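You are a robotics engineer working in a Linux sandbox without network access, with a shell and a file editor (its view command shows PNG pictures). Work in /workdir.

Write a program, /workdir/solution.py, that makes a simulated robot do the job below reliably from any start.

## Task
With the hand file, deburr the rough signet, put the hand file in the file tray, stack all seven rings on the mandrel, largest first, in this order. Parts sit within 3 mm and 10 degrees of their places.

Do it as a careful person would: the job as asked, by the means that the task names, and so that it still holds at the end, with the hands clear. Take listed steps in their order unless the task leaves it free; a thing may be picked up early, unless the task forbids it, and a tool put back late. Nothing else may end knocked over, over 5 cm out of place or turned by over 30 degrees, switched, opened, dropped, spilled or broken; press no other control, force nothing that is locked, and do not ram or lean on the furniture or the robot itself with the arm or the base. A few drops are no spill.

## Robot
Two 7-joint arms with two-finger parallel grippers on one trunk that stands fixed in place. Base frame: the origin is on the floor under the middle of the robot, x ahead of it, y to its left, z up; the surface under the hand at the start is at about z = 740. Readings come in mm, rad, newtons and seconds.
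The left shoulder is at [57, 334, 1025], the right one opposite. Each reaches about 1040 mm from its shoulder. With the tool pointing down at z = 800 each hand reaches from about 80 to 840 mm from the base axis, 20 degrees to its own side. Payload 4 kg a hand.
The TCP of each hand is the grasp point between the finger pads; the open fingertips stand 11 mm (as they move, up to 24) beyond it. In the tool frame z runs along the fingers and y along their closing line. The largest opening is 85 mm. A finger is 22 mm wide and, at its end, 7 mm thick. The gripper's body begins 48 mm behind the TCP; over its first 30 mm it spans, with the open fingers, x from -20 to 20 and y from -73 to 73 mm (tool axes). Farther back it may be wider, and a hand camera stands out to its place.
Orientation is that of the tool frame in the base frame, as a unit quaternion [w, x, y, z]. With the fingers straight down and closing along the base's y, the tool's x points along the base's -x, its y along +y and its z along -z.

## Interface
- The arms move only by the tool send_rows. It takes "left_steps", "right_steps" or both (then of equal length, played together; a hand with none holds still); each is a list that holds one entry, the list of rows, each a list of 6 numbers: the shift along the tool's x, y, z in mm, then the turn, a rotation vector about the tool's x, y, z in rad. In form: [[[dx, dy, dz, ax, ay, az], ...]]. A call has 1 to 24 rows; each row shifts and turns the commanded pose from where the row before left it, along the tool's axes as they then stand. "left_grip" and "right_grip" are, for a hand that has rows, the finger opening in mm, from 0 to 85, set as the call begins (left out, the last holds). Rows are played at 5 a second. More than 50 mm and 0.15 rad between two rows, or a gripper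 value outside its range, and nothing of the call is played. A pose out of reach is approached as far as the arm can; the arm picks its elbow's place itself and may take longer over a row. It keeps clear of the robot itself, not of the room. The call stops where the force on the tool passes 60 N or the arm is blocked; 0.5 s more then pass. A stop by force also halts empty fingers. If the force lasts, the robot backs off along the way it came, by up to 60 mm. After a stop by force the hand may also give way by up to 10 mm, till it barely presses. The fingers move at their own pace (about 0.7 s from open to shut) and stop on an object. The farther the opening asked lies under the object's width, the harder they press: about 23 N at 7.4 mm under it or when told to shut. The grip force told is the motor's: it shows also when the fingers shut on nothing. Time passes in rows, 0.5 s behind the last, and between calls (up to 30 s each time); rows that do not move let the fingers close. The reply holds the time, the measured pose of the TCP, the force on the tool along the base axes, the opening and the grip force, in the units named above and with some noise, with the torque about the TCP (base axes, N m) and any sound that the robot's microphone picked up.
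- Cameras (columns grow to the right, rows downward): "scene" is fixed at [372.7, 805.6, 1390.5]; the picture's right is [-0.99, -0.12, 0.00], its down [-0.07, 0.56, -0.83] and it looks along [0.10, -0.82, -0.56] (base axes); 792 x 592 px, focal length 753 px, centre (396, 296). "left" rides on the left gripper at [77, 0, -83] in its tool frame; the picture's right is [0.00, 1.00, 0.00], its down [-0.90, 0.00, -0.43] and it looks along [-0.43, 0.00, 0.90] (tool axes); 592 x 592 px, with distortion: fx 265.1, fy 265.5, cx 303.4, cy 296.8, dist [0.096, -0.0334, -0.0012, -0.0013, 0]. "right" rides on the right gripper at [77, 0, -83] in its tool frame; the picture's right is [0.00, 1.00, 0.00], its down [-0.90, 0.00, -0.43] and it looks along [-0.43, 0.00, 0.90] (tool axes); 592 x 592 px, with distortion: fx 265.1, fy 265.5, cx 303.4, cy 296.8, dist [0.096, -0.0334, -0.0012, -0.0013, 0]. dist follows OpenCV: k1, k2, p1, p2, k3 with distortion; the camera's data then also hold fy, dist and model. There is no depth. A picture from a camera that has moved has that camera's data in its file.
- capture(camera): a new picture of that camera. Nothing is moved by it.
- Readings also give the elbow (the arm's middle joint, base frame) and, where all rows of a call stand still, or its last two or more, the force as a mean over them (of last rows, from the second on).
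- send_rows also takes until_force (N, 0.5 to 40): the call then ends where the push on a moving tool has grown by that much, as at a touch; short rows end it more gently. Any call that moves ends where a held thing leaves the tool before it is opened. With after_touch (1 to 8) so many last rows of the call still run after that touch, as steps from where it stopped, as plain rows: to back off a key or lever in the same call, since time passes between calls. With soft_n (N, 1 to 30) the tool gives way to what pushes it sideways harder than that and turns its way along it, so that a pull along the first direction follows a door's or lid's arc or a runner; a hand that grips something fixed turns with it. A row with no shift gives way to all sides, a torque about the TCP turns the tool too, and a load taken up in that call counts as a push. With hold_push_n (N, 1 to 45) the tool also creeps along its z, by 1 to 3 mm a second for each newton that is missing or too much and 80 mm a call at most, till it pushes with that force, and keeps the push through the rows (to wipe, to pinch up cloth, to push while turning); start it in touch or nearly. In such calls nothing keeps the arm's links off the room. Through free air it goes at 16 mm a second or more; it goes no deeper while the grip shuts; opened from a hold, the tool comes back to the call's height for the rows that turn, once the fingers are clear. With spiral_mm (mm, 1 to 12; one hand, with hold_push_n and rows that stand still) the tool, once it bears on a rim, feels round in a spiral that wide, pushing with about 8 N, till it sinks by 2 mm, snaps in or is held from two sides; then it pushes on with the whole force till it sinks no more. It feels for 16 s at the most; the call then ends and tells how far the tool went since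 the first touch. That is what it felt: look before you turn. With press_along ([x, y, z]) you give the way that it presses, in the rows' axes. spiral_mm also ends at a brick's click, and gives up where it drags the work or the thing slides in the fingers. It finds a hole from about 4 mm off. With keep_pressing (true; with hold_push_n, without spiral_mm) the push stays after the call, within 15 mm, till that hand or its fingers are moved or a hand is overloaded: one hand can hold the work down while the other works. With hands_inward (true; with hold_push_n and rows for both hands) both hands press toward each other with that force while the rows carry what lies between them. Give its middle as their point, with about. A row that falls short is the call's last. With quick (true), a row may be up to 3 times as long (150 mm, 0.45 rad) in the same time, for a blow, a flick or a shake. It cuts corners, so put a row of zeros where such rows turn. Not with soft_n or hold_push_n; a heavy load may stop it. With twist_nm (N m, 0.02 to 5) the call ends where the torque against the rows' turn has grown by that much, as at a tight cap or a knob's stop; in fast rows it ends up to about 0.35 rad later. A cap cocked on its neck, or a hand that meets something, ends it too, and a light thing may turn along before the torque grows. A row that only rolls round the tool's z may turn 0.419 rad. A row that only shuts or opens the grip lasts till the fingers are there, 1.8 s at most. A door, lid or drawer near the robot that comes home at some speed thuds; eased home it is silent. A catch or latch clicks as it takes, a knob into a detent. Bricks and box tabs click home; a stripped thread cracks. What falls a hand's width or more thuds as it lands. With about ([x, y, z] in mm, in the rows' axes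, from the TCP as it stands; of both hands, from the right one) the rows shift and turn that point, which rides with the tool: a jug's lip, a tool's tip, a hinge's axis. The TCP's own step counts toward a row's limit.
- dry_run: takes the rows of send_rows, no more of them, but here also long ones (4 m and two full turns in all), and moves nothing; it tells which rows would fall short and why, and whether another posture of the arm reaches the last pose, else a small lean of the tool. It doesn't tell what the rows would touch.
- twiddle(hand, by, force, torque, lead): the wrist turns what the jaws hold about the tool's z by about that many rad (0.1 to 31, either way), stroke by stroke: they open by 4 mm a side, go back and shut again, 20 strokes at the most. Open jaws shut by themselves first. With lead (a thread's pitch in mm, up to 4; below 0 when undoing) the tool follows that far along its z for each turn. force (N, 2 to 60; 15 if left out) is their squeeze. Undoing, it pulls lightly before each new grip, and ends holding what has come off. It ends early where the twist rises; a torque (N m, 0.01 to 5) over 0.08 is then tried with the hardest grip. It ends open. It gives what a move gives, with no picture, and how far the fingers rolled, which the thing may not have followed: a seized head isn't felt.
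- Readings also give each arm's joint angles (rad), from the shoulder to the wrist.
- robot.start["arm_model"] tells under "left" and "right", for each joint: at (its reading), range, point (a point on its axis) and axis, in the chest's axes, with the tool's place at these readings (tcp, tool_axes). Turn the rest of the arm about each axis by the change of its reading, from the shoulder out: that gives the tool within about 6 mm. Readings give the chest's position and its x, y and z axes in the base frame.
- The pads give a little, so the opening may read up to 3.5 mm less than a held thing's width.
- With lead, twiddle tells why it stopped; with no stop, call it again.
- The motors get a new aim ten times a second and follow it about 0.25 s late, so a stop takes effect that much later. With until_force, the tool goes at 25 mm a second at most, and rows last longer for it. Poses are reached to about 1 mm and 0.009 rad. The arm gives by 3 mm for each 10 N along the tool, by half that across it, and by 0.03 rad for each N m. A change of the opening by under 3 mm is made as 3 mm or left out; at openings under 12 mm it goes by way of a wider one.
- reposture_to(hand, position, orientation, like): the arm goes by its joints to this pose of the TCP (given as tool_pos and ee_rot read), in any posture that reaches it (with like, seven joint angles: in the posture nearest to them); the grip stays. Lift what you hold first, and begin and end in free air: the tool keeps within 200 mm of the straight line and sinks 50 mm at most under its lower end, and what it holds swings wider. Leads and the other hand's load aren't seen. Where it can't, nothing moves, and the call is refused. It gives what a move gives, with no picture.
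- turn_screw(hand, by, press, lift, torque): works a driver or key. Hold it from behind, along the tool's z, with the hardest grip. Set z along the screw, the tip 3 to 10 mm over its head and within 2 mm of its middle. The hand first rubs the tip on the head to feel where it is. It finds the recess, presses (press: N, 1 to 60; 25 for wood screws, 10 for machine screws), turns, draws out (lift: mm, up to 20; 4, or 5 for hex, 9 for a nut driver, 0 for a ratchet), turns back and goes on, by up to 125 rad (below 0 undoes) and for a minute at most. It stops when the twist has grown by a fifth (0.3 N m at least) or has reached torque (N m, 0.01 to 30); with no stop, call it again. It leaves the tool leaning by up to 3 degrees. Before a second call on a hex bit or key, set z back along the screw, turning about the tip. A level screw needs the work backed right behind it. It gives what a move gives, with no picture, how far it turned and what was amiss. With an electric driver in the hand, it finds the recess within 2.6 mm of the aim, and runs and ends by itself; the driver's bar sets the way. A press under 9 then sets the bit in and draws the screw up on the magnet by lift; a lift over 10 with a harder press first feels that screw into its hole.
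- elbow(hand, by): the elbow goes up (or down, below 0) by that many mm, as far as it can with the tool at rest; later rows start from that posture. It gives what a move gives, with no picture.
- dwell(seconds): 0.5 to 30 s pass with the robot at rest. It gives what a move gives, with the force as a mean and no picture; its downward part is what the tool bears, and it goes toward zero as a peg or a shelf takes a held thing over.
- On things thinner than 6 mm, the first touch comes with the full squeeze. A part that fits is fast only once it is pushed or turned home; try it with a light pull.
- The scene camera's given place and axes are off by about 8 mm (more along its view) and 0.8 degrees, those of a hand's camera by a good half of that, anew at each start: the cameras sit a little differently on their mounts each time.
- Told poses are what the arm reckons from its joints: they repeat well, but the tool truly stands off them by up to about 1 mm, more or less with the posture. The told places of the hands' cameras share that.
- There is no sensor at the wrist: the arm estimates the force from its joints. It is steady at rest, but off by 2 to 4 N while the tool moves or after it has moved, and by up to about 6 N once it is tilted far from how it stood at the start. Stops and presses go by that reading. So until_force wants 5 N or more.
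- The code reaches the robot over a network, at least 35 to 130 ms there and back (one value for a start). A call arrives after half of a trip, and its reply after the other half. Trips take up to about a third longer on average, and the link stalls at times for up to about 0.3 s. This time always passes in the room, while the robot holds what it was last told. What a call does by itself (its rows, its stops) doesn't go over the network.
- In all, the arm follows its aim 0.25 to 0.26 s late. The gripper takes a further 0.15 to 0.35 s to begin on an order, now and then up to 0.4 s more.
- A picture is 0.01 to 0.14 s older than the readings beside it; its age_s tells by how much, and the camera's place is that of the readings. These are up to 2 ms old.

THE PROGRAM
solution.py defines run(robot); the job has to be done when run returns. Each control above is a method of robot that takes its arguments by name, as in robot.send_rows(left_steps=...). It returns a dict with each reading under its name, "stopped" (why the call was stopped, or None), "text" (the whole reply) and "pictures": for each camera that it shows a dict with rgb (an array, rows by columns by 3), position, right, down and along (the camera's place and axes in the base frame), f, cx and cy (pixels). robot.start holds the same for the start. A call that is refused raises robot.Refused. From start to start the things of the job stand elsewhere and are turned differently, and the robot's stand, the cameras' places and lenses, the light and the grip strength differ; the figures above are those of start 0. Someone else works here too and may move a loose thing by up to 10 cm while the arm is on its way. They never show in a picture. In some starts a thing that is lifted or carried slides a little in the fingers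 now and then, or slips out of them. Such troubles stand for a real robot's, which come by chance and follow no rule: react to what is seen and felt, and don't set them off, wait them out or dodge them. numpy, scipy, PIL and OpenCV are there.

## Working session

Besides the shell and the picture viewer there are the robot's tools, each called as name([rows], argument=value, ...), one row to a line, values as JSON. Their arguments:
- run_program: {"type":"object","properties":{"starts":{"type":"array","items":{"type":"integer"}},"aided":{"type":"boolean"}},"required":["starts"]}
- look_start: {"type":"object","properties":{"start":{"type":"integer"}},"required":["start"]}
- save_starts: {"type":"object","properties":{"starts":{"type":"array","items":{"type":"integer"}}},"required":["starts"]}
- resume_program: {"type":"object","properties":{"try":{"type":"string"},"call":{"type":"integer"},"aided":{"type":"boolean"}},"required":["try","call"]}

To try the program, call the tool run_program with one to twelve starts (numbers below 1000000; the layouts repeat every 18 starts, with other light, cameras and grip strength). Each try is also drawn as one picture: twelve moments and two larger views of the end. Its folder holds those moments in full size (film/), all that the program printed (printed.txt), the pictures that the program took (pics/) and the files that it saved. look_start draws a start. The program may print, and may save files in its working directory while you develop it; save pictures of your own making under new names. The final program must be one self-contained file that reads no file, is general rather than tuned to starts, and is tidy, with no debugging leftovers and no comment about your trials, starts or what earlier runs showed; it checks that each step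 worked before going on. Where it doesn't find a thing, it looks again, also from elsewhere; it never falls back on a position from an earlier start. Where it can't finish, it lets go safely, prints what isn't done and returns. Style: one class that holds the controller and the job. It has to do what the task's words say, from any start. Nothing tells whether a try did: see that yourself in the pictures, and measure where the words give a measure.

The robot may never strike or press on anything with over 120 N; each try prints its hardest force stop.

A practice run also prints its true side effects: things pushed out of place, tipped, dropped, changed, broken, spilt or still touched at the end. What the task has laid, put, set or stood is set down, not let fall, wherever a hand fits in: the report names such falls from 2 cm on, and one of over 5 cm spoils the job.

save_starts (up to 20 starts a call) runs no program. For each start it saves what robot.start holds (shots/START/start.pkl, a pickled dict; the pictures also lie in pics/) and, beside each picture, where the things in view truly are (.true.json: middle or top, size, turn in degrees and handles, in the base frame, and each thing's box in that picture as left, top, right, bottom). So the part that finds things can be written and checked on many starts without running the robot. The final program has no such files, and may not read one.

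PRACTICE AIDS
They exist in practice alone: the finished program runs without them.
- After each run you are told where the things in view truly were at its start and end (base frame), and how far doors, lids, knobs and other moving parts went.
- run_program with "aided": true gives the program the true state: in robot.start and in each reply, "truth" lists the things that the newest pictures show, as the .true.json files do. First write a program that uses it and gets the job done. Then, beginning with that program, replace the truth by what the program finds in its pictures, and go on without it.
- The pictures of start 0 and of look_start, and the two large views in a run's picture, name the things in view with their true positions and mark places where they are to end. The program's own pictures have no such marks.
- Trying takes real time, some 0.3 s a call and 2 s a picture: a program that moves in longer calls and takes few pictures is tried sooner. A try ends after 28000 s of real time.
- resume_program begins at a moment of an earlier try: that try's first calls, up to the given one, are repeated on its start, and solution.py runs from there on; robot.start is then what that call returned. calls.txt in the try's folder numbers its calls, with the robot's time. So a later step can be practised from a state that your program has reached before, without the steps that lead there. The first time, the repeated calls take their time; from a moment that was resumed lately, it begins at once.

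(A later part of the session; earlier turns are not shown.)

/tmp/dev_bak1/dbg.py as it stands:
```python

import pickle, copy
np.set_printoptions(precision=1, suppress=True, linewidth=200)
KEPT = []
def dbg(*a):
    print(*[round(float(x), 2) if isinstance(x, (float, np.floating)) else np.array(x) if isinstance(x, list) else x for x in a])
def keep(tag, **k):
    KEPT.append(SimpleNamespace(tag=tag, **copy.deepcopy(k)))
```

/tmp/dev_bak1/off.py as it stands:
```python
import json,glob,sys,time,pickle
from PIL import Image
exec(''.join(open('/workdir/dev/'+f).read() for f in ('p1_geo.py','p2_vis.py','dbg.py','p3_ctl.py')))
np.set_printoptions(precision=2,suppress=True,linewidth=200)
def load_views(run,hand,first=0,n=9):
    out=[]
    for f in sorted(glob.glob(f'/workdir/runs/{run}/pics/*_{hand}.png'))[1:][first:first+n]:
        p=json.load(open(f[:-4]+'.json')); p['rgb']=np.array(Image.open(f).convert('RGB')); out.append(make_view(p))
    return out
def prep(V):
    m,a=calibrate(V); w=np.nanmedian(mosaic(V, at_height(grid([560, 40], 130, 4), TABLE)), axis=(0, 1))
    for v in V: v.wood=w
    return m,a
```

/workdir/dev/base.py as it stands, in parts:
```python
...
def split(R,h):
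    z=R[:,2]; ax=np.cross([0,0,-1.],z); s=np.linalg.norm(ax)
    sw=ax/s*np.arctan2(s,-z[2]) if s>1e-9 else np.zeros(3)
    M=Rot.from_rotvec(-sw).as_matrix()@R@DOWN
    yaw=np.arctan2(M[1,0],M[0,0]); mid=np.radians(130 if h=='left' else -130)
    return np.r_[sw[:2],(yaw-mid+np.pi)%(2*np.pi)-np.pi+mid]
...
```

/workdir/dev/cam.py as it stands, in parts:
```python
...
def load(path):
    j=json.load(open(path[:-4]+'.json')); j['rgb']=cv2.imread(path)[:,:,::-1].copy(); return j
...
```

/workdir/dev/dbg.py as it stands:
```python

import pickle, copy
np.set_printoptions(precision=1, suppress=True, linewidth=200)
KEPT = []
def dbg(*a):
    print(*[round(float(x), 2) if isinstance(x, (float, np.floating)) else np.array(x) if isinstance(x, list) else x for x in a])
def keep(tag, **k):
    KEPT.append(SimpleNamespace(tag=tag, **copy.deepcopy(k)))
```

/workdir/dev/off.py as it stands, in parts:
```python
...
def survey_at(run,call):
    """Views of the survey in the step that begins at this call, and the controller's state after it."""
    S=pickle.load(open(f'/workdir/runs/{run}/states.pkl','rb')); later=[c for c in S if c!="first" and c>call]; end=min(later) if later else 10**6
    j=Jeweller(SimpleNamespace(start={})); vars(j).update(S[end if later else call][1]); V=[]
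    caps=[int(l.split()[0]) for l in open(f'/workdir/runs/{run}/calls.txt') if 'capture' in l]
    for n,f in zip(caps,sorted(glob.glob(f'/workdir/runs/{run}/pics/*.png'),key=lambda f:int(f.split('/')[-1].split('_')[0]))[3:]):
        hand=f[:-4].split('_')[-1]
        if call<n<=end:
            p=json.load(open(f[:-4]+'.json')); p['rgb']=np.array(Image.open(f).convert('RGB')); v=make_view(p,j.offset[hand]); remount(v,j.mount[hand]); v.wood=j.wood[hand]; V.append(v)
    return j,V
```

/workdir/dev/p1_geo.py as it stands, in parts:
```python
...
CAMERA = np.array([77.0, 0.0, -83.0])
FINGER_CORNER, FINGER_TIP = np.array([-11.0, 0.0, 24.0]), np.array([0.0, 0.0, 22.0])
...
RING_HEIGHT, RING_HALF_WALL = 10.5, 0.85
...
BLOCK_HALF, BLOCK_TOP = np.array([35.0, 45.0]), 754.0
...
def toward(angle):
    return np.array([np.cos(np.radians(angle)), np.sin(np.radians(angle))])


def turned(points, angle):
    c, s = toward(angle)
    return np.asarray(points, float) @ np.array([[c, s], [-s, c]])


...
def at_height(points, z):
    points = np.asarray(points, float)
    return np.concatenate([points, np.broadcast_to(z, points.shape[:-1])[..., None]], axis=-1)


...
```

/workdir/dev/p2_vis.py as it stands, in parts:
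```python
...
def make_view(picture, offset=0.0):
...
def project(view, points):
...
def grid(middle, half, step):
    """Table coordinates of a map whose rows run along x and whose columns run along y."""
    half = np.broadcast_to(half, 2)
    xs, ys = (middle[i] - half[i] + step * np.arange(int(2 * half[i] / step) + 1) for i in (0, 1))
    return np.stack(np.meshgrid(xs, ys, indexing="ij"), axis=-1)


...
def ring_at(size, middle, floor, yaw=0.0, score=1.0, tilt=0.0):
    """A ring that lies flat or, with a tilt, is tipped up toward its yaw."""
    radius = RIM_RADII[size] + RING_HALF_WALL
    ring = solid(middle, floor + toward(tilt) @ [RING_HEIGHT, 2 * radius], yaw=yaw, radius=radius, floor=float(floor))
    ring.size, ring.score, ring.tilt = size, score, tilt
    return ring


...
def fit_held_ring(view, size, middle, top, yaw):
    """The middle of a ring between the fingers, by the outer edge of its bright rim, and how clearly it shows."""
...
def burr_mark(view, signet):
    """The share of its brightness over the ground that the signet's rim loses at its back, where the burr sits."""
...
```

run_program(starts=[301,302,303,304,305,306,307,308,309,310])

```text
start 301: the program ran to its end; ended at 600 s after 371 calls; force stops 0; side effects: none; picture: runs/042_start301/film.png
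truly, at the start (base frame, mm): hand file middle [643.0, -175.0, 748.0], turned -178.0 degrees; rough signet middle [687.0, 41.0, 745.0], turned 166.0 degrees; file tray top [430.0, -110.0, 744.0], turned -90.0 degrees; filigree ring middle [566.0, -237.0, 745.0], turned 106.0 degrees; filigree ring middle [515.0, 119.0, 745.0], turned 115.0 degrees; filigree ring middle [593.0, 42.0, 745.0], turned -88.0 degrees; plain band middle [737.0, -102.0, 745.0], turned 121.0 degrees; filigree ring middle [633.0, -23.0, 745.0], turned 35.0 degrees; filigree ring middle [526.0, 66.0, 745.0], turned 62.0 degrees; file tray middle [430.0, -110.0, 747.0], turned -90.0 degrees; brooch case middle [520.0, 215.0, 754.0], turned -84.0 degrees; casket lid middle [575.0, -475.0, 756.0], turned -2.0 degrees; tin middle [620.0, 215.0, 752.0], turned -90.0 degrees; teal box lid flap middle [560.0, 289.0, 741.0], turned to 0.0 degrees (shut 90.0, open 0.0)
truly, at the end (base frame, mm): hand file middle [431.0, -110.0, 752.0], turned -90.0 degrees; rough signet middle [635.0, -91.0, 796.0], turned -91.0 degrees; file tray top [430.0, -110.0, 744.0], turned -90.0 degrees; filigree ring middle [635.0, -90.0, 810.0], turned -97.0 degrees; plain band middle [635.0, -90.0, 824.0], turned 117.0 degrees; filigree ring middle [635.0, -90.0, 838.0], turned 44.0 degrees; casket lid middle [575.0, -475.0, 756.0], turned -2.0 degrees; velvet liner middle [570.0, -588.0, 754.0], turned 1.0 degrees
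truly, parts that move: teal box lid flap turns from 90 (shut) to 0 (open) degrees: 0 at the start, 0 to 0 on the way, 0 at the end; teal box right back ear turns from 90 (shut) to 0 (open) degrees: 0 at the start, 0 to 0 on the way, 0 at the end; teal box right lid wing turns from 90 (shut) to 0 (open) degrees: 0 at the start, 0 to 0 on the way, 0 at the end; teal box right side turns from 90 (shut) to 0 (open) degrees: 0 at the start, 0 to 0 on the way, 0 at the end; teal box back wall turns from 90 (shut) to 0 (open) degrees: -0 at the start, -0 to -0 on the way, -0 at the end; teal box lid turns from 90 (shut) to 0 (open) degrees: 0 at the start, 0 to 0 on the way, 0 at the end; teal box left lid wing turns from 90 (shut) to 0 (open) degrees: 0 at the start, 0 to 0 on the way, 0 at the end; teal box left back ear turns from 90 (shut) to 0 (open) degrees: 0 at the start, 0 to 0 on the way, 0 at the end
Setback: the fingers met something on their way down.
The job is done.

start 302: the program ran to its end; ended at 873 s after 562 calls; force stops 0; side effects: none; picture: runs/042_start302/film.png
truly, at the start (base frame, mm): hand file middle [544.0, -238.0, 748.0], turned -50.0 degrees; rough signet middle [659.0, 3.0, 745.0], turned 45.0 degrees; file tray top [380.0, -110.0, 744.0], turned -90.0 degrees; filigree ring middle [422.0, 51.0, 745.0], turned 169.0 degrees; filigree ring middle [511.0, -19.0, 745.0], turned 145.0 degrees; filigree ring middle [347.0, 116.0, 745.0], turned 137.0 degrees; plain band middle [666.0, 105.0, 745.0], turned -68.0 degrees; filigree ring middle [602.0, 5.0, 745.0], turned 29.0 degrees; filigree ring middle [692.0, -118.0, 745.0], turned 136.0 degrees; file tray middle [380.0, -110.0, 747.0], turned -90.0 degrees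; casket lid middle [525.0, -475.0, 756.0], turned -2.0 degrees; brooch case middle [470.0, 215.0, 754.0], turned -84.0 degrees; tin middle [570.0, 215.0, 752.0], turned -90.0 degrees; teal box lid flap middle [510.0, 289.0, 741.0], turned to 0.0 degrees (shut 90.0, open 0.0); teal box right lid wing middle [391.0, 387.0, 741.0], turned to 0.0 degrees (shut 90.0, open 0.0); velvet liner middle [520.0, -588.0, 754.0], turned 1.0 degrees
truly, at the end (base frame, mm): hand file middle [381.0, -110.0, 752.0], turned 90.0 degrees; rough signet middle [585.0, -91.0, 796.0], turned -89.0 degrees; file tray top [380.0, -110.0, 744.0], turned -90.0 degrees; filigree ring middle [585.0, -90.0, 767.0], turned 155.0 degrees; filigree ring middle [585.0, -90.0, 782.0], turned -175.0 degrees; filigree ring middle [585.0, -90.0, 810.0], turned 101.0 degrees; plain band middle [585.0, -90.0, 824.0], turned -78.0 degrees; filigree ring middle [585.0, -90.0, 838.0], turned 24.0 degrees; filigree ring middle [585.0, -90.0, 852.0], turned 152.0 degrees; casket lid middle [525.0, -475.0, 756.0], turned -2.0 degrees; teal box lid middle [510.0, 390.0, 741.0], turned to 0.0 degrees (shut 90.0, open 0.0); velvet liner middle [520.0, -588.0, 754.0], turned 1.0 degrees; teal box lid flap middle [510.0, 289.0, 741.0], turned to 0.0 degrees (shut 90.0, open 0.0); brooch case middle [470.0, 215.0, 754.0], turned -84.0 degrees; teal box left lid wing middle [629.0, 387.0, 741.0], turned to 0.0 degrees (shut 90.0, open 0.0); tin middle [570.0, 215.0, 752.0], turned -90.0 degrees
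truly, parts that move: teal box lid flap turns from 90 (shut) to 0 (open) degrees: 0 at the start, 0 to 0 on the way, 0 at the end; teal box right lid wing turns from 90 (shut) to 0 (open) degrees: 0 at the start, 0 to 0 on the way, 0 at the end; teal box right back ear turns from 90 (shut) to 0 (open) degrees: 0 at the start, 0 to 0 on the way, 0 at the end; teal box back wall turns from 90 (shut) to 0 (open) degrees: -0 at the start, -0 to -0 on the way, -0 at the end; teal box lid turns from 90 (shut) to 0 (open) degrees: 0 at the start, 0 to 0 on the way, 0 at the end; teal box right side turns from 90 (shut) to 0 (open) degrees: 0 at the start, 0 to 0 on the way, 0 at the end; teal box left lid wing turns from 90 (shut) to 0 (open) degrees: 0 at the start, 0 to 0 on the way, 0 at the end; teal box left back ear turns from 90 (shut) to 0 (open) degrees: 0 at the start, 0 to 0 on the way, 0 at the end
Setback: the right hand was stopped: stopped in row 4 (right hand): the held thing left the tool; the commanded pose is now the measured one.
Setback: the right hand was stopped: stopped in row 9 (right hand): the held thing left the tool; the commanded pose is now the measured one.
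The job is done.

start 303: the program ran to its end; ended at 490 s after 291 calls; force stops 0; side effects: none; picture: runs/042_start303/film.png
truly, at the start (base frame, mm): hand file middle [670.0, -22.0, 748.0], turned 43.0 degrees; rough signet middle [687.0, 238.0, 745.0], turned 21.0 degrees; file tray top [430.0, 90.0, 744.0], turned -90.0 degrees; filigree ring middle [699.0, 91.0, 745.0], turned 29.0 degrees; filigree ring middle [612.0, 258.0, 745.0], turned 39.0 degrees; filigree ring middle [698.0, 304.0, 745.0], turned 97.0 degrees; plain band middle [537.0, 16.0, 745.0], turned -16.0 degrees; filigree ring middle [413.0, 318.0, 745.0], turned -47.0 degrees; filigree ring middle [748.0, 221.0, 745.0], turned -78.0 degrees; casket lid middle [575.0, -275.0, 756.0], turned -2.0 degrees; file tray middle [430.0, 90.0, 747.0], turned -90.0 degrees; velvet liner middle [570.0, -388.0, 754.0], turned 1.0 degrees
truly, at the end (base frame, mm): hand file middle [429.0, 90.0, 752.0], turned 90.0 degrees; rough signet middle [635.0, 109.0, 796.0], turned -89.0 degrees; file tray top [430.0, 90.0, 744.0], turned -90.0 degrees; filigree ring middle [635.0, 110.0, 767.0], turned 20.0 degrees; filigree ring middle [635.0, 110.0, 782.0], turned 29.0 degrees; filigree ring middle [635.0, 110.0, 810.0], turned 88.0 degrees; plain band middle [635.0, 110.0, 824.0], turned 11.0 degrees; filigree ring middle [635.0, 110.0, 838.0], turned -75.0 degrees; filigree ring middle [635.0, 110.0, 852.0], turned -85.0 degrees; brooch case middle [520.0, 415.0, 754.0], turned -84.0 degrees; silver casket middle [563.0, -540.0, 772.0], turned -90.0 degrees; velvet liner middle [570.0, -388.0, 754.0], turned 1.0 degrees; teal box lid flap middle [560.0, 489.0, 741.0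], turned to 0.0 degrees (shut 90.0, open 0.0); tin middle [620.0, 415.0, 752.0], turned -90.0 degrees; teal box lid middle [560.0, 590.0, 741.0], turned to 0.0 degrees (shut 90.0, open 0.0); casket lid middle [575.0, -275.0, 756.0], turned -2.0 degrees
truly, parts that move: teal box right lid wing turns from 90 (shut) to 0 (open) degrees: 0 at the start, 0 to 0 on the way, 0 at the end; teal box lid flap turns from 90 (shut) to 0 (open) degrees: 0 at the start, 0 to 0 on the way, 0 at the end; teal box lid turns from 90 (shut) to 0 (open) degrees: 0 at the start, 0 to 0 on the way, 0 at the end; teal box left lid wing turns from 90 (shut) to 0 (open) degrees: 0 at the start, 0 to 0 on the way, 0 at the end
The job is done.

start 304: the program ran to its end; ended at 642 s after 420 calls; force stops 0; side effects: none; picture: runs/042_start304/film.png
truly, at the start (base frame, mm): hand file middle [660.0, 2.0, 748.0], turned 87.0 degrees; rough signet middle [402.0, 120.0, 745.0], turned -23.0 degrees; file tray top [395.0, -98.0, 744.0], turned 103.0 degrees; filigree ring middle [501.0, -118.0, 745.0], turned -177.0 degrees; filigree ring middle [552.0, -94.0, 745.0], turned 71.0 degrees; filigree ring middle [547.0, 84.0, 745.0], turned 41.0 degrees; plain band middle [479.0, 117.0, 745.0], turned 35.0 degrees; filigree ring middle [639.0, -148.0, 745.0], turned 19.0 degrees; filigree ring middle [599.0, -119.0, 745.0], turned 85.0 degrees; casket lid middle [525.0, -425.0, 756.0], turned -2.0 degrees; file tray middle [395.0, -98.0, 747.0], turned 103.0 degrees; brooch case middle [470.0, 265.0, 754.0], turned -84.0 degrees; tin middle [570.0, 265.0, 752.0], turned -90.0 degrees; velvet liner middle [520.0, -538.0, 754.0], turned 1.0 degrees; teal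 box lid flap middle [510.0, 339.0, 741.0], turned to 0.0 degrees (shut 90.0, open 0.0)
truly, at the end (base frame, mm): hand file middle [395.0, -99.0, 752.0], turned 103.0 degrees; rough signet middle [585.0, -40.0, 796.0], turned -91.0 degrees; file tray top [395.0, -98.0, 744.0], turned 103.0 degrees; filigree ring middle [585.0, -40.0, 767.0], turned 179.0 degrees; filigree ring middle [585.0, -40.0, 782.0], turned 68.0 degrees; filigree ring middle [585.0, -40.0, 810.0], turned 36.0 degrees; plain band middle [585.0, -40.0, 824.0], turned 20.0 degrees; filigree ring middle [585.0, -40.0, 838.0], turned 23.0 degrees; filigree ring middle [585.0, -40.0, 852.0], turned 91.0 degrees; teal box right lid wing middle [391.0, 437.0, 741.0], turned to 0.0 degrees (shut 90.0, open 0.0); teal box lid middle [510.0, 440.0, 741.0], turned to 0.0 degrees (shut 90.0, open 0.0); casket lid middle [525.0, -425.0, 756.0], turned -2.0 degrees; velvet liner middle [520.0, -538.0, 754.0], turned 1.0 degrees; teal box lid flap middle [510.0, 339.0, 741.0], turned to 0.0 degrees (shut 90.0, open 0.0); brooch case middle [470.0, 265.0, 754.0], turned -84.0 degrees; silver casket middle [513.0, -690.0, 772.0], turned -90.0 degrees
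truly, parts that move: teal box lid flap turns from 90 (shut) to 0 (open) degrees: 0 at the start, 0 to 0 on the way, 0 at the end; teal box right lid wing turns from 90 (shut) to 0 (open) degrees: 0 at the start, 0 to 0 on the way, 0 at the end; teal box right back ear turns from 90 (shut) to 0 (open) degrees: 0 at the start, 0 to 0 on the way, 0 at the end; teal box lid turns from 90 (shut) to 0 (open) degrees: 0 at the start, 0 to 0 on the way, 0 at the end; teal box back wall turns from 90 (shut) to 0 (open) degrees: -0 at the start, -0 to -0 on the way, -0 at the end; teal box left lid wing turns from 90 (shut) to 0 (open) degrees: 0 at the start, 0 to 0 on the way, 0 at the end; teal box left back ear turns from 90 (shut) to 0 (open) degrees: 0 at the start, 0 to 0 on the way, 0 at the end
Setback: the fingers shut at 0.0 mm instead of 16.9 to 20.9 mm.
The job is done.

start 305: the program ran to its end; ended at 619 s after 393 calls; force stops 0; side effects: none; picture: runs/042_start305/film.png
truly, at the start (base frame, mm): hand file middle [585.0, -151.0, 748.0], turned -94.0 degrees; rough signet middle [609.0, 93.0, 745.0], turned -64.0 degrees; file tray top [430.0, -110.0, 744.0], turned -90.0 degrees; filigree ring middle [667.0, 93.0, 745.0], turned 18.0 degrees; filigree ring middle [426.0, 105.0, 745.0], turned -140.0 degrees; filigree ring middle [559.0, 50.0, 745.0], turned -102.0 degrees; plain band middle [670.0, -170.0, 745.0], turned 143.0 degrees; filigree ring middle [613.0, 21.0, 745.0], turned -144.0 degrees; filigree ring middle [698.0, -238.0, 745.0], turned 110.0 degrees; brooch case middle [520.0, 215.0, 754.0], turned -84.0 degrees; tin middle [620.0, 215.0, 752.0], turned -90.0 degrees; file tray middle [430.0, -110.0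, 747.0], turned -90.0 degrees; teal box lid flap middle [560.0, 289.0, 741.0], turned to 0.0 degrees (shut 90.0, open 0.0)
truly, at the end (base frame, mm): hand file middle [430.0, -110.0, 752.0], turned -90.0 degrees; rough signet middle [635.0, -90.0, 796.0], turned -90.0 degrees; file tray top [430.0, -110.0, 744.0], turned -90.0 degrees; filigree ring middle [635.0, -90.0, 767.0], turned 18.0 degrees; filigree ring middle [635.0, -90.0, 782.0], turned -173.0 degrees; filigree ring middle [635.0, -90.0, 810.0], turned -122.0 degrees; plain band middle [635.0, -90.0, 824.0], turned 143.0 degrees; filigree ring middle [635.0, -90.0, 838.0], turned -134.0 degrees; filigree ring middle [635.0, -90.0, 852.0], turned 119.0 degrees; teal box right back ear middle [429.0, 499.0, 741.0], turned to 0.0 degrees (shut 90.0, open 0.0); teal box right lid wing middle [441.0, 387.0, 741.0], turned to 0.0 degrees (shut 90.0, open 0.0); teal box right side middle [429.0, 607.0, 741.0], turned to 0.0 degrees (shut 90.0, open 0.0); casket lid middle [575.0, -475.0, 756.0], turned -2.0 degrees; teal box back wall middle [560.0, 496.0, 741.0], turned to -0.0 degrees (shut 90.0, open 0.0); teal box lid middle [560.0, 390.0, 741.0], turned to 0.0 degrees (shut 90.0, open 0.0); velvet liner middle [570.0, -588.0, 754.0], turned 1.0 degrees
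truly, parts that move: teal box lid flap turns from 90 (shut) to 0 (open) degrees: 0 at the start, 0 to 0 on the way, 0 at the end; teal box right back ear turns from 90 (shut) to 0 (open) degrees: 0 at the start, 0 to 0 on the way, 0 at the end; teal box right lid wing turns from 90 (shut) to 0 (open) degrees: 0 at the start, 0 to 0 on the way, 0 at the end; teal box right side turns from 90 (shut) to 0 (open) degrees: 0 at the start, 0 to 0 on the way, 0 at the end; teal box back wall turns from 90 (shut) to 0 (open) degrees: -0 at the start, -0 to -0 on the way, -0 at the end; teal box lid turns from 90 (shut) to 0 (open) degrees: 0 at the start, 0 to 0 on the way, 0 at the end; teal box left lid wing turns from 90 (shut) to 0 (open) degrees: 0 at the start, 0 to 0 on the way, 0 at the end
Setback: the right hand's load no longer sits in the fingers as it did.
The job is done.

start 306: the program ran to its end; ended at 487 s after 316 calls; force stops 0; side effects: none; picture: runs/042_start306/film.png
truly, at the start (base frame, mm): hand file middle [629.0, -117.0, 748.0], turned -138.0 degrees; rough signet middle [664.0, 37.0, 745.0], turned 29.0 degrees; file tray top [380.0, 40.0, 744.0], turned -90.0 degrees; filigree ring middle [596.0, 136.0, 745.0], turned 130.0 degrees; filigree ring middle [534.0, 32.0, 745.0], turned -98.0 degrees; filigree ring middle [555.0, 230.0, 745.0], turned 15.0 degrees; plain band middle [557.0, 279.0, 745.0], turned -51.0 degrees; filigree ring middle [601.0, 311.0, 745.0], turned -15.0 degrees; filigree ring middle [607.0, 185.0, 745.0], turned -68.0 degrees; file tray middle [380.0, 40.0, 747.0], turned -90.0 degrees; casket lid middle [525.0, -325.0, 756.0], turned -2.0 degrees; brooch case middle [470.0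, 365.0, 754.0], turned -84.0 degrees; tin middle [570.0, 365.0, 752.0], turned -90.0 degrees; teal box lid flap middle [510.0, 439.0, 741.0], turned to 0.0 degrees (shut 90.0, open 0.0)
truly, at the end (base frame, mm): hand file middle [379.0, 40.0, 752.0], turned -90.0 degrees; rough signet middle [585.0, 60.0, 796.0], turned -91.0 degrees; file tray top [380.0, 40.0, 744.0], turned -90.0 degrees; filigree ring middle [585.0, 60.0, 767.0], turned 126.0 degrees; filigree ring middle [585.0, 60.0, 782.0], turned -174.0 degrees; filigree ring middle [585.0, 60.0, 810.0], turned 4.0 degrees; plain band middle [585.0, 60.0, 824.0], turned -52.0 degrees; filigree ring middle [585.0, 60.0, 838.0], turned -29.0 degrees; filigree ring middle [585.0, 60.0, 852.0], turned -77.0 degrees; brooch case middle [470.0, 365.0, 754.0], turned -84.0 degrees; velvet liner middle [520.0, -438.0, 754.0], turned 1.0 degrees; teal box lid flap middle [510.0, 439.0, 741.0], turned to 0.0 degrees (shut 90.0, open 0.0); silver casket middle [513.0, -590.0, 772.0], turned -90.0 degrees; teal box lid middle [510.0, 540.0, 741.0], turned to 0.0 degrees (shut 90.0, open 0.0); casket lid middle [525.0, -325.0, 756.0], turned -2.0 degrees; tin middle [570.0, 365.0, 752.0], turned -90.0 degrees
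truly, parts that move: teal box lid flap turns from 90 (shut) to 0 (open) degrees: 0 at the start, 0 to 0 on the way, 0 at the end; teal box right lid wing turns from 90 (shut) to 0 (open) degrees: 0 at the start, 0 to 0 on the way, 0 at the end; teal box lid turns from 90 (shut) to 0 (open) degrees: 0 at the start, 0 to 0 on the way, 0 at the end; teal box left lid wing turns from 90 (shut) to 0 (open) degrees: 0 at the start, 0 to 0 on the way, 0 at the end
The job is done.

start 307: the program ran to its end; ended at 650 s after 398 calls; force stops 0; side effects: none; picture: runs/042_start307/film.png
truly, at the start (base frame, mm): hand file middle [537.0, -212.0, 748.0], turned -63.0 degrees; rough signet middle [463.0, 95.0, 745.0], turned -141.0 degrees; file tray top [380.0, -60.0, 744.0], turned -90.0 degrees; filigree ring middle [651.0, -26.0, 745.0], turned -111.0 degrees; filigree ring middle [531.0, 103.0, 745.0], turned -110.0 degrees; filigree ring middle [602.0, 99.0, 745.0], turned 173.0 degrees; plain band middle [487.0, 140.0, 745.0], turned -92.0 degrees; filigree ring middle [560.0, 20.0, 745.0], turned -94.0 degrees; filigree ring middle [648.0, -150.0, 745.0], turned 43.0 degrees; brooch case middle [470.0, 265.0, 754.0], turned -84.0 degrees; tin middle [570.0, 265.0, 752.0], turned -90.0 degrees; casket lid middle [525.0, -425.0, 756.0], turned -2.0 degrees; file tray middle [380.0, -60.0, 747.0], turned -90.0 degrees; teal box lid flap middle [510.0, 339.0, 741.0], turned to 0.0 degrees (shut 90.0, open 0.0); leaflet middle [796.0, 75.0, 873.0], turned -94.0 degrees; velvet liner middle [520.0, -538.0, 754.0], turned 1.0 degrees
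truly, at the end (base frame, mm): hand file middle [380.0, -60.0, 752.0], turned 90.0 degrees; rough signet middle [585.0, -41.0, 796.0], turned -90.0 degrees; file tray top [380.0, -60.0, 744.0], turned -90.0 degrees; filigree ring middle [585.0, -40.0, 810.0], turned 166.0 degrees; plain band middle [585.0, -40.0, 824.0], turned -106.0 degrees; filigree ring middle [585.0, -40.0, 838.0], turned -100.0 degrees; filigree ring middle [585.0, -40.0, 852.0], turned 58.0 degrees; casket lid middle [525.0, -425.0, 756.0], turned -2.0 degrees; velvet liner middle [520.0, -538.0, 754.0], turned 1.0 degrees; silver casket middle [513.0, -690.0, 772.0], turned -90.0 degrees; tin middle [570.0, 265.0, 752.0], turned -90.0 degrees
truly, parts that move: teal box lid flap turns from 90 (shut) to 0 (open) degrees: 0 at the start, 0 to 0 on the way, 0 at the end; teal box right lid wing turns from 90 (shut) to 0 (open) degrees: 0 at the start, 0 to 0 on the way, 0 at the end; teal box right back ear turns from 90 (shut) to 0 (open) degrees: 0 at the start, 0 to 0 on the way, 0 at the end; teal box lid turns from 90 (shut) to 0 (open) degrees: 0 at the start, 0 to 0 on the way, 0 at the end; teal box back wall turns from 90 (shut) to 0 (open) degrees: -0 at the start, -0 to -0 on the way, -0 at the end; teal box left lid wing turns from 90 (shut) to 0 (open) degrees: 0 at the start, 0 to 0 on the way, 0 at the end; teal box left back ear turns from 90 (shut) to 0 (open) degrees: 0 at the start, 0 to 0 on the way, 0 at the end
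Setback: the right hand's load no longer sits in the fingers as it did.
The job is done.

start 308: the program ran to its end; ended at 679 s after 395 calls; force stops 0; side effects: none; picture: runs/042_start308/film.png
truly, at the start (base frame, mm): hand file middle [537.0, -173.0, 748.0], turned -164.0 degrees; rough signet middle [350.0, 134.0, 745.0], turned 168.0 degrees; file tray top [380.0, -110.0, 744.0], turned -90.0 degrees; filigree ring middle [487.0, -252.0, 745.0], turned 13.0 degrees; filigree ring middle [608.0, -6.0, 745.0], turned 64.0 degrees; filigree ring middle [541.0, 2.0, 745.0], turned -121.0 degrees; plain band middle [657.0, -82.0, 745.0], turned -32.0 degrees; filigree ring middle [567.0, 86.0, 745.0], turned -30.0 degrees; filigree ring middle [663.0, -1.0, 745.0], turned 43.0 degrees; casket lid middle [525.0, -475.0, 756.0], turned -2.0 degrees; brooch case middle [470.0, 215.0, 754.0], turned -84.0 degrees; tin middle [570.0, 215.0, 752.0], turned -90.0 degrees; velvet liner middle [520.0, -588.0, 754.0], turned 1.0 degrees; teal box lid flap middle [510.0, 289.0, 741.0], turned to 0.0 degrees (shut 90.0, open 0.0); file tray middle [380.0, -110.0, 747.0], turned -90.0 degrees; teal box right lid wing middle [391.0, 387.0, 741.0], turned to 0.0 degrees (shut 90.0, open 0.0)
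truly, at the end (base frame, mm): hand file middle [381.0, -109.0, 752.0], turned -90.0 degrees; rough signet middle [585.0, -91.0, 796.0], turned -90.0 degrees; file tray top [380.0, -110.0, 744.0], turned -90.0 degrees; filigree ring middle [585.0, -90.0, 767.0], turned 8.0 degrees; filigree ring middle [585.0, -90.0, 782.0], turned 57.0 degrees; filigree ring middle [585.0, -90.0, 810.0], turned -124.0 degrees; plain band middle [585.0, -90.0, 824.0], turned -49.0 degrees; filigree ring middle [585.0, -90.0, 838.0], turned -33.0 degrees; filigree ring middle [585.0, -90.0, 852.0], turned 27.0 degrees; teal box right lid wing middle [391.0, 387.0, 741.0], turned to 0.0 degrees (shut 90.0, open 0.0); casket lid middle [525.0, -475.0, 756.0], turned -2.0 degrees; teal box lid middle [510.0, 390.0, 741.0], turned to 0.0 degrees (shut 90.0, open 0.0); velvet liner middle [520.0, -588.0, 754.0], turned 1.0 degrees; teal box lid flap middle [510.0, 289.0, 741.0], turned to 0.0 degrees (shut 90.0, open 0.0); teal box left lid wing middle [629.0, 387.0, 741.0], turned to 0.0 degrees (shut 90.0, open 0.0); tin middle [570.0, 215.0, 752.0], turned -90.0 degrees
truly, parts that move: teal box lid flap turns from 90 (shut) to 0 (open) degrees: 0 at the start, 0 to 0 on the way, 0 at the end; teal box right lid wing turns from 90 (shut) to 0 (open) degrees: 0 at the start, 0 to 0 on the way, 0 at the end; teal box right back ear turns from 90 (shut) to 0 (open) degrees: 0 at the start, 0 to 0 on the way, 0 at the end; teal box back wall turns from 90 (shut) to 0 (open) degrees: -0 at the start, -0 to -0 on the way, -0 at the end; teal box lid turns from 90 (shut) to 0 (open) degrees: 0 at the start, 0 to 0 on the way, 0 at the end; teal box right side turns from 90 (shut) to 0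 (open) degrees: 0 at the start, 0 to 0 on the way, 0 at the end; teal box left lid wing turns from 90 (shut) to 0 (open) degrees: 0 at the start, 0 to 0 on the way, 0 at the end; teal box left back ear turns from 90 (shut) to 0 (open) degrees: 0 at the start, 0 to 0 on the way, 0 at the end
Setback: the left hand's load no longer sits in the fingers as it did.
The job is done.

start 309: the program ran to its end; ended at 527 s after 334 calls; force stops 0; side effects: none; picture: runs/042_start309/film.png
truly, at the start (base frame, mm): hand file middle [742.0, -142.0, 748.0], turned 59.0 degrees; rough signet middle [625.0, -152.0, 745.0], turned 3.0 degrees; file tray top [489.0, -73.0, 744.0], turned -73.0 degrees; filigree ring middle [731.0, 117.0, 745.0], turned -35.0 degrees; filigree ring middle [749.0, 42.0, 745.0], turned 93.0 degrees; filigree ring middle [437.0, 136.0, 745.0], turned 73.0 degrees; plain band middle [567.0, 162.0, 745.0], turned -86.0 degrees; filigree ring middle [621.0, 68.0, 745.0], turned 44.0 degrees; filigree ring middle [457.0, 183.0, 745.0], turned -19.0 degrees; file tray middle [489.0, -73.0, 747.0], turned -73.0 degrees; casket lid middle [625.0, -425.0, 756.0], turned -2.0 degrees; brooch case middle [570.0, 265.0, 754.0], turned -84.0 degrees
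truly, at the end (base frame, mm): hand file middle [488.0, -74.0, 752.0], turned 107.0 degrees; rough signet middle [685.0, -41.0, 796.0], turned -91.0 degrees; file tray top [489.0, -73.0, 744.0], turned -73.0 degrees; filigree ring middle [685.0, -41.0, 767.0], turned -45.0 degrees; filigree ring middle [685.0, -40.0, 782.0], turned 83.0 degrees; filigree ring middle [685.0, -40.0, 838.0], turned 33.0 degrees; teal box lid middle [610.0, 440.0, 741.0], turned to 0.0 degrees (shut 90.0, open 0.0); casket lid middle [625.0, -425.0, 756.0], turned -2.0 degrees; brooch case middle [570.0, 265.0, 754.0], turned -84.0 degrees; velvet liner middle [620.0, -538.0, 754.0], turned 1.0 degrees; teal box lid flap middle [610.0, 339.0, 741.0], turned to 0.0 degrees (shut 90.0, open 0.0)
truly, parts that move: teal box right lid wing turns from 90 (shut) to 0 (open) degrees: 0 at the start, 0 to 0 on the way, 0 at the end; teal box right back ear turns from 90 (shut) to 0 (open) degrees: 0 at the start, 0 to 0 on the way, 0 at the end; teal box right side turns from 90 (shut) to 0 (open) degrees: 0 at the start, 0 to 0 on the way, 0 at the end; teal box lid turns from 90 (shut) to 0 (open) degrees: 0 at the start, 0 to 0 on the way, 0 at the end; teal box lid flap turns from 90 (shut) to 0 (open) degrees: 0 at the start, 0 to 0 on the way, 0 at the end; teal box left lid wing turns from 90 (shut) to 0 (open) degrees: 0 at the start, 0 to 0 on the way, 0 at the end; teal box back wall turns from 90 (shut) to 0 (open) degrees: -0 at the start, -0 to -0 on the way, -0 at the end
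The job is done.

start 310: the program ran to its end; ended at 539 s after 340 calls; force stops 0; side effects: none; picture: runs/042_start310/film.png
truly, at the start (base frame, mm): hand file middle [484.0, -176.0, 748.0], turned -7.0 degrees; rough signet middle [458.0, 32.0, 745.0], turned 52.0 degrees; file tray top [376.0, 34.0, 744.0], turned 94.0 degrees; filigree ring middle [611.0, 195.0, 745.0], turned -19.0 degrees; filigree ring middle [566.0, 35.0, 745.0], turned -155.0 degrees; filigree ring middle [653.0, 18.0, 745.0], turned 36.0 degrees; plain band middle [616.0, -127.0, 745.0], turned 4.0 degrees; filigree ring middle [684.0, 94.0, 745.0], turned -90.0 degrees; filigree ring middle [623.0, 83.0, 745.0], turned -53.0 degrees; brooch case middle [470.0, 265.0, 754.0], turned -84.0 degrees; tin middle [570.0, 265.0, 752.0], turned -90.0 degrees; teal box lid flap middle [510.0, 339.0, 741.0], turned to 0.0 degrees (shut 90.0, open 0.0); teal box lid middle [510.0, 440.0, 741.0], turned to 0.0 degrees (shut 90.0, open 0.0); teal box right lid wing middle [391.0, 437.0, 741.0], turned to 0.0 degrees (shut 90.0, open 0.0); teal box left lid wing middle [629.0, 437.0, 741.0], turned to 0.0 degrees (shut 90.0, open 0.0); file tray middle [376.0, 34.0, 747.0], turned 94.0 degrees
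truly, at the end (base frame, mm): hand file middle [376.0, 33.0, 752.0], turned 94.0 degrees; rough signet middle [585.0, -40.0, 796.0], turned -89.0 degrees; file tray top [376.0, 34.0, 744.0], turned 94.0 degrees; filigree ring middle [585.0, -40.0, 767.0], turned -33.0 degrees; filigree ring middle [585.0, -40.0, 782.0], turned -151.0 degrees; filigree ring middle [585.0, -40.0, 810.0], turned 29.0 degrees; plain band middle [585.0, -40.0, 824.0], turned 10.0 degrees; filigree ring middle [585.0, -40.0, 838.0], turned -105.0 degrees; teal box lid middle [510.0, 440.0, 741.0], turned to 0.0 degrees (shut 90.0, open 0.0); casket lid middle [525.0, -425.0, 756.0], turned -2.0 degrees; velvet liner middle [520.0, -538.0, 754.0], turned 1.0 degrees; teal box lid flap middle [510.0, 339.0, 741.0], turned to 0.0 degrees (shut 90.0, open 0.0); brooch case middle [470.0, 265.0, 754.0], turned -84.0 degrees; silver casket middle [513.0, -690.0, 772.0], turned -90.0 degrees; teal box left lid wing middle [629.0, 437.0, 741.0], turned to 0.0 degrees (shut 90.0, open 0.0)
truly, parts that move: teal box lid flap turns from 90 (shut) to 0 (open) degrees: 0 at the start, 0 to 0 on the way, 0 at the end; teal box lid turns from 90 (shut) to 0 (open) degrees: 0 at the start, 0 to 0 on the way, 0 at the end; teal box right lid wing turns from 90 (shut) to 0 (open) degrees: 0 at the start, 0 to 0 on the way, 0 at the end; teal box left lid wing turns from 90 (shut) to 0 (open) degrees: 0 at the start, 0 to 0 on the way, 0 at the end; teal box right back ear turns from 90 (shut) to 0 (open) degrees: 0 at the start, 0 to 0 on the way, 0 at the end; teal box back wall turns from 90 (shut) to 0 (open) degrees: -0 at the start, -0 to -0 on the way, -0 at the end; teal box right side turns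 from 90 (shut) to 0 (open) degrees: 0 at the start, 0 to 0 on the way, 0 at the end
Setback: the right hand was stopped: stopped in row 4 (right hand): the held thing left the tool; the commanded pose is now the measured one.
The job is done.
```

```bash
cd /workdir && cmp solution.py dev/final_v2.py && echo same && ls runs/042_start301 runs/042_start301/film && ls runs/042_start301/pics | wc -l && for n in 301 302 303 304 305 306 307 308 309 310; do echo "== $n"; cat runs/042_start$n/printed.txt; done; cat dev/burrs.py
```

```text
same
runs/042_start301:
calls.txt
film
film.png
pics
printed.txt
solution.py

runs/042_start301/film:
00_0s.png
01_23s.png
02_47s.png
03_93s.png
04_119s.png
05_149s.png
06_190s.png
07_237s.png
08_296s.png
09_389s.png
10_487s.png
11_600s.png
130
== 301
Setback: the fingers met something on their way down.
The job is done.
== 302
Setback: the right hand was stopped: stopped in row 4 (right hand): the held thing left the tool; the commanded pose is now the measured one.
Setback: the right hand was stopped: stopped in row 9 (right hand): the held thing left the tool; the commanded pose is now the measured one.
The job is done.
== 303
The job is done.
== 304
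Setback: the fingers shut at 0.0 mm instead of 16.9 to 20.9 mm.
The job is done.
== 305
Setback: the right hand's load no longer sits in the fingers as it did.
The job is done.
== 306
The job is done.
== 307
Setback: the right hand's load no longer sits in the fingers as it did.
The job is done.
== 308
Setback: the left hand's load no longer sits in the fingers as it did.
The job is done.
== 309
The job is done.
== 310
Setback: the right hand was stopped: stopped in row 4 (right hand): the held thing left the tool; the commanded pose is now the measured one.
The job is done.
exec(open('/workdir/dev/off.py').read())
rows=[]
for run in sys.argv[1:]:
    K=[k for k in pickle.load(open(f'/workdir/runs/{run}/kept.pkl','rb')) if k.tag=='burr']; ims=[]
    for k in K[:8]:
        s=k.signet; m,sc=fit_held_ring(k.view,2,s.middle,s.top,s.yaw); d=turned(m-s.middle,-s.yaw); s.middle=m; mark=burr_mark(k.view,s)
        s=k.signet; P=s.middle+turned(grid([-10,0],[4.5,8],0.075),s.yaw); uv=project(k.view,at_height(P,s.top)).astype(np.float32)
        im=cv2.remap(k.view.rgb,uv[...,0],uv[...,1],cv2.INTER_CUBIC)[:120,::-1][:,:212].copy(); cv2.putText(im,f'{run[9:]} {k.bout} m{mark:.2f} s{sc:.2f} {d[0]:.1f} {d[1]:.1f}',(2,115),0,0.4,(0,255,0),1); ims.append(im)
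    rows.append(np.hstack(ims+[np.zeros_like(ims[0])]*(8-len(ims))))
cv2.imwrite('/tmp/a.png',np.vstack(rows)[...,::-1])
```

View /workdir/runs/042_start301/film.png

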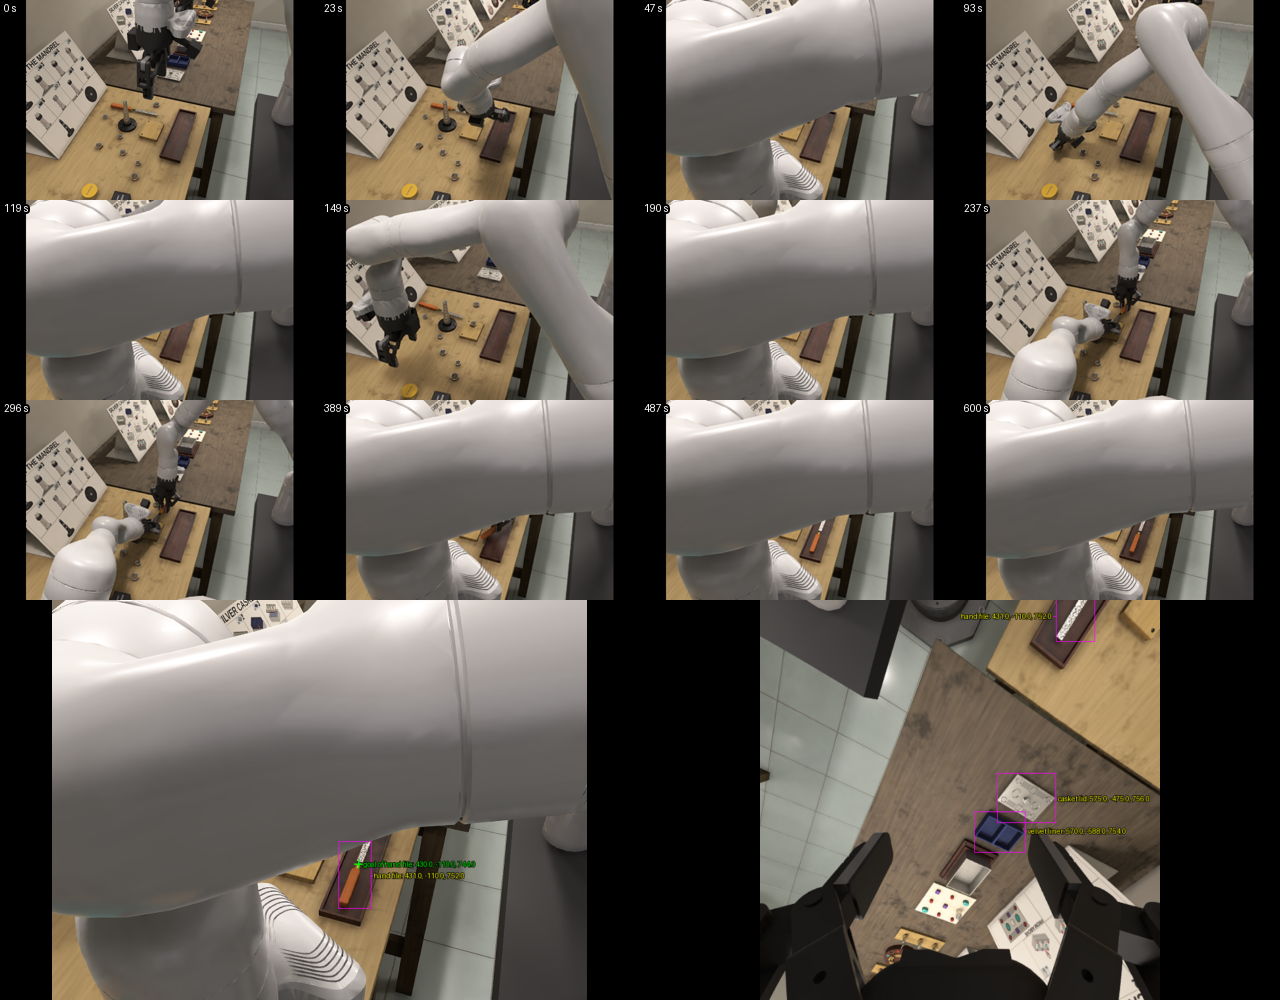

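```bash
cd /workdir && cat > dev/endcheck.py <<'E'
exec(open('/workdir/dev/off.py').read())
M={301:(635,-90),302:(585,-90),303:(635,110),304:(585,-40),305:(635,-90),306:(585,60),307:(585,-40),308:(585,-90),309:(685,-40),310:(585,-40)}
def views(run):
    for f in sorted(glob.glob(f'/workdir/runs/{run}/pics/*.png'),key=lambda f:int(f.split('/')[-1].split('_')[0]))[3:]:
        p=json.load(open(f[:-4]+'.json')); p['rgb']=np.array(Image.open(f).convert('RGB')); yield f.split('/')[-1],make_view(p)
tiles=[]; 
for n,m in M.items():
    V=list(views(f'042_start{n}')); name,v=V[-1]; m=np.array(m,float)
    d=m-v.place[:2]; side=np.array([d[1],-d[0]])/np.linalg.norm(d)
    zs=np.arange(900,720,-0.3); ss=np.arange(-40,40,0.3)
    P=np.concatenate([np.broadcast_to(m+ss[None,:,None]*side,(len(zs),len(ss),2)),np.broadcast_to(zs[:,None,None],(len(zs),len(ss),1))],axis=-1)
    uv=project(v,P).astype(np.float32); im=cv2.remap(v.rgb,uv[...,0],uv[...,1],cv2.INTER_CUBIC)
    for k in range(7): cv2.line(im,(0,int((900-767.5-14*k)/0.3)),(20,int((900-767.5-14*k)/0.3)),(0,255,0),1)
    cv2.putText(im,f'{n} {name}',(2,14),0,0.5,(0,255,0),1); tiles.append(im)
Image.fromarray(np.vstack([np.hstack(tiles[:5]),np.hstack(tiles[5:])])).save('pics/end042.png')
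rows=[]
for n,m in M.items():
    ims=[]
    for name,v in views(f'042_start{n}'):
        if 'left' not in name: continue
        R=np.array([[0,1,0],[-0.90,0,-0.43],[-0.43,0,0.90]]).T
        u,_,vt=np.linalg.svd(R); T=v.axes@(u@vt).T; tcp=v.place-T@CAMERA
        if tcp[2]>790 or abs(np.degrees(np.arccos(-T[2,2]))-55)>5 or abs(tcp[0]-m[0]+101)>45: continue
        tip=tcp+T@FINGER_CORNER; yaw=np.degrees(np.arctan2(T[1,2],T[0,2]))+180
        guess=tip[:2]-3.5*toward(yaw)
        mid,sc=fit_held_ring(v,2,guess,BLOCK_TOP+RING_HEIGHT,yaw); mid,sc=fit_held_ring(v,2,mid,BLOCK_TOP+RING_HEIGHT,yaw)
        s=ring_at(2,mid,BLOCK_TOP,yaw); P=mid+turned(grid([-9,0],[6.5,9],0.085),yaw); uv=project(v,at_height(P,s.top)).astype(np.float32)
        im=cv2.remap(v.rgb,uv[...,0],uv[...,1],cv2.INTER_CUBIC)[:140,::-1][:,:210].copy(); cv2.putText(im,f'{n} {name[:3]} m{burr_mark(v,s):.2f} s{sc:.2f}',(2,135),0,0.42,(0,255,0),1); ims.append(im)
    print(n,len(ims)); ims=ims[-7:]
    rows.append(np.hstack(ims+[np.zeros((140,210,3),np.uint8)]*(7-len(ims))))
Image.fromarray(np.vstack(rows)).save('pics/burr042.png')
E
python dev/endcheck.py
```

```text
301 3
302 2
303 3
304 3
305 2
306 3
307 4
308 4
309 3
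310 2
```

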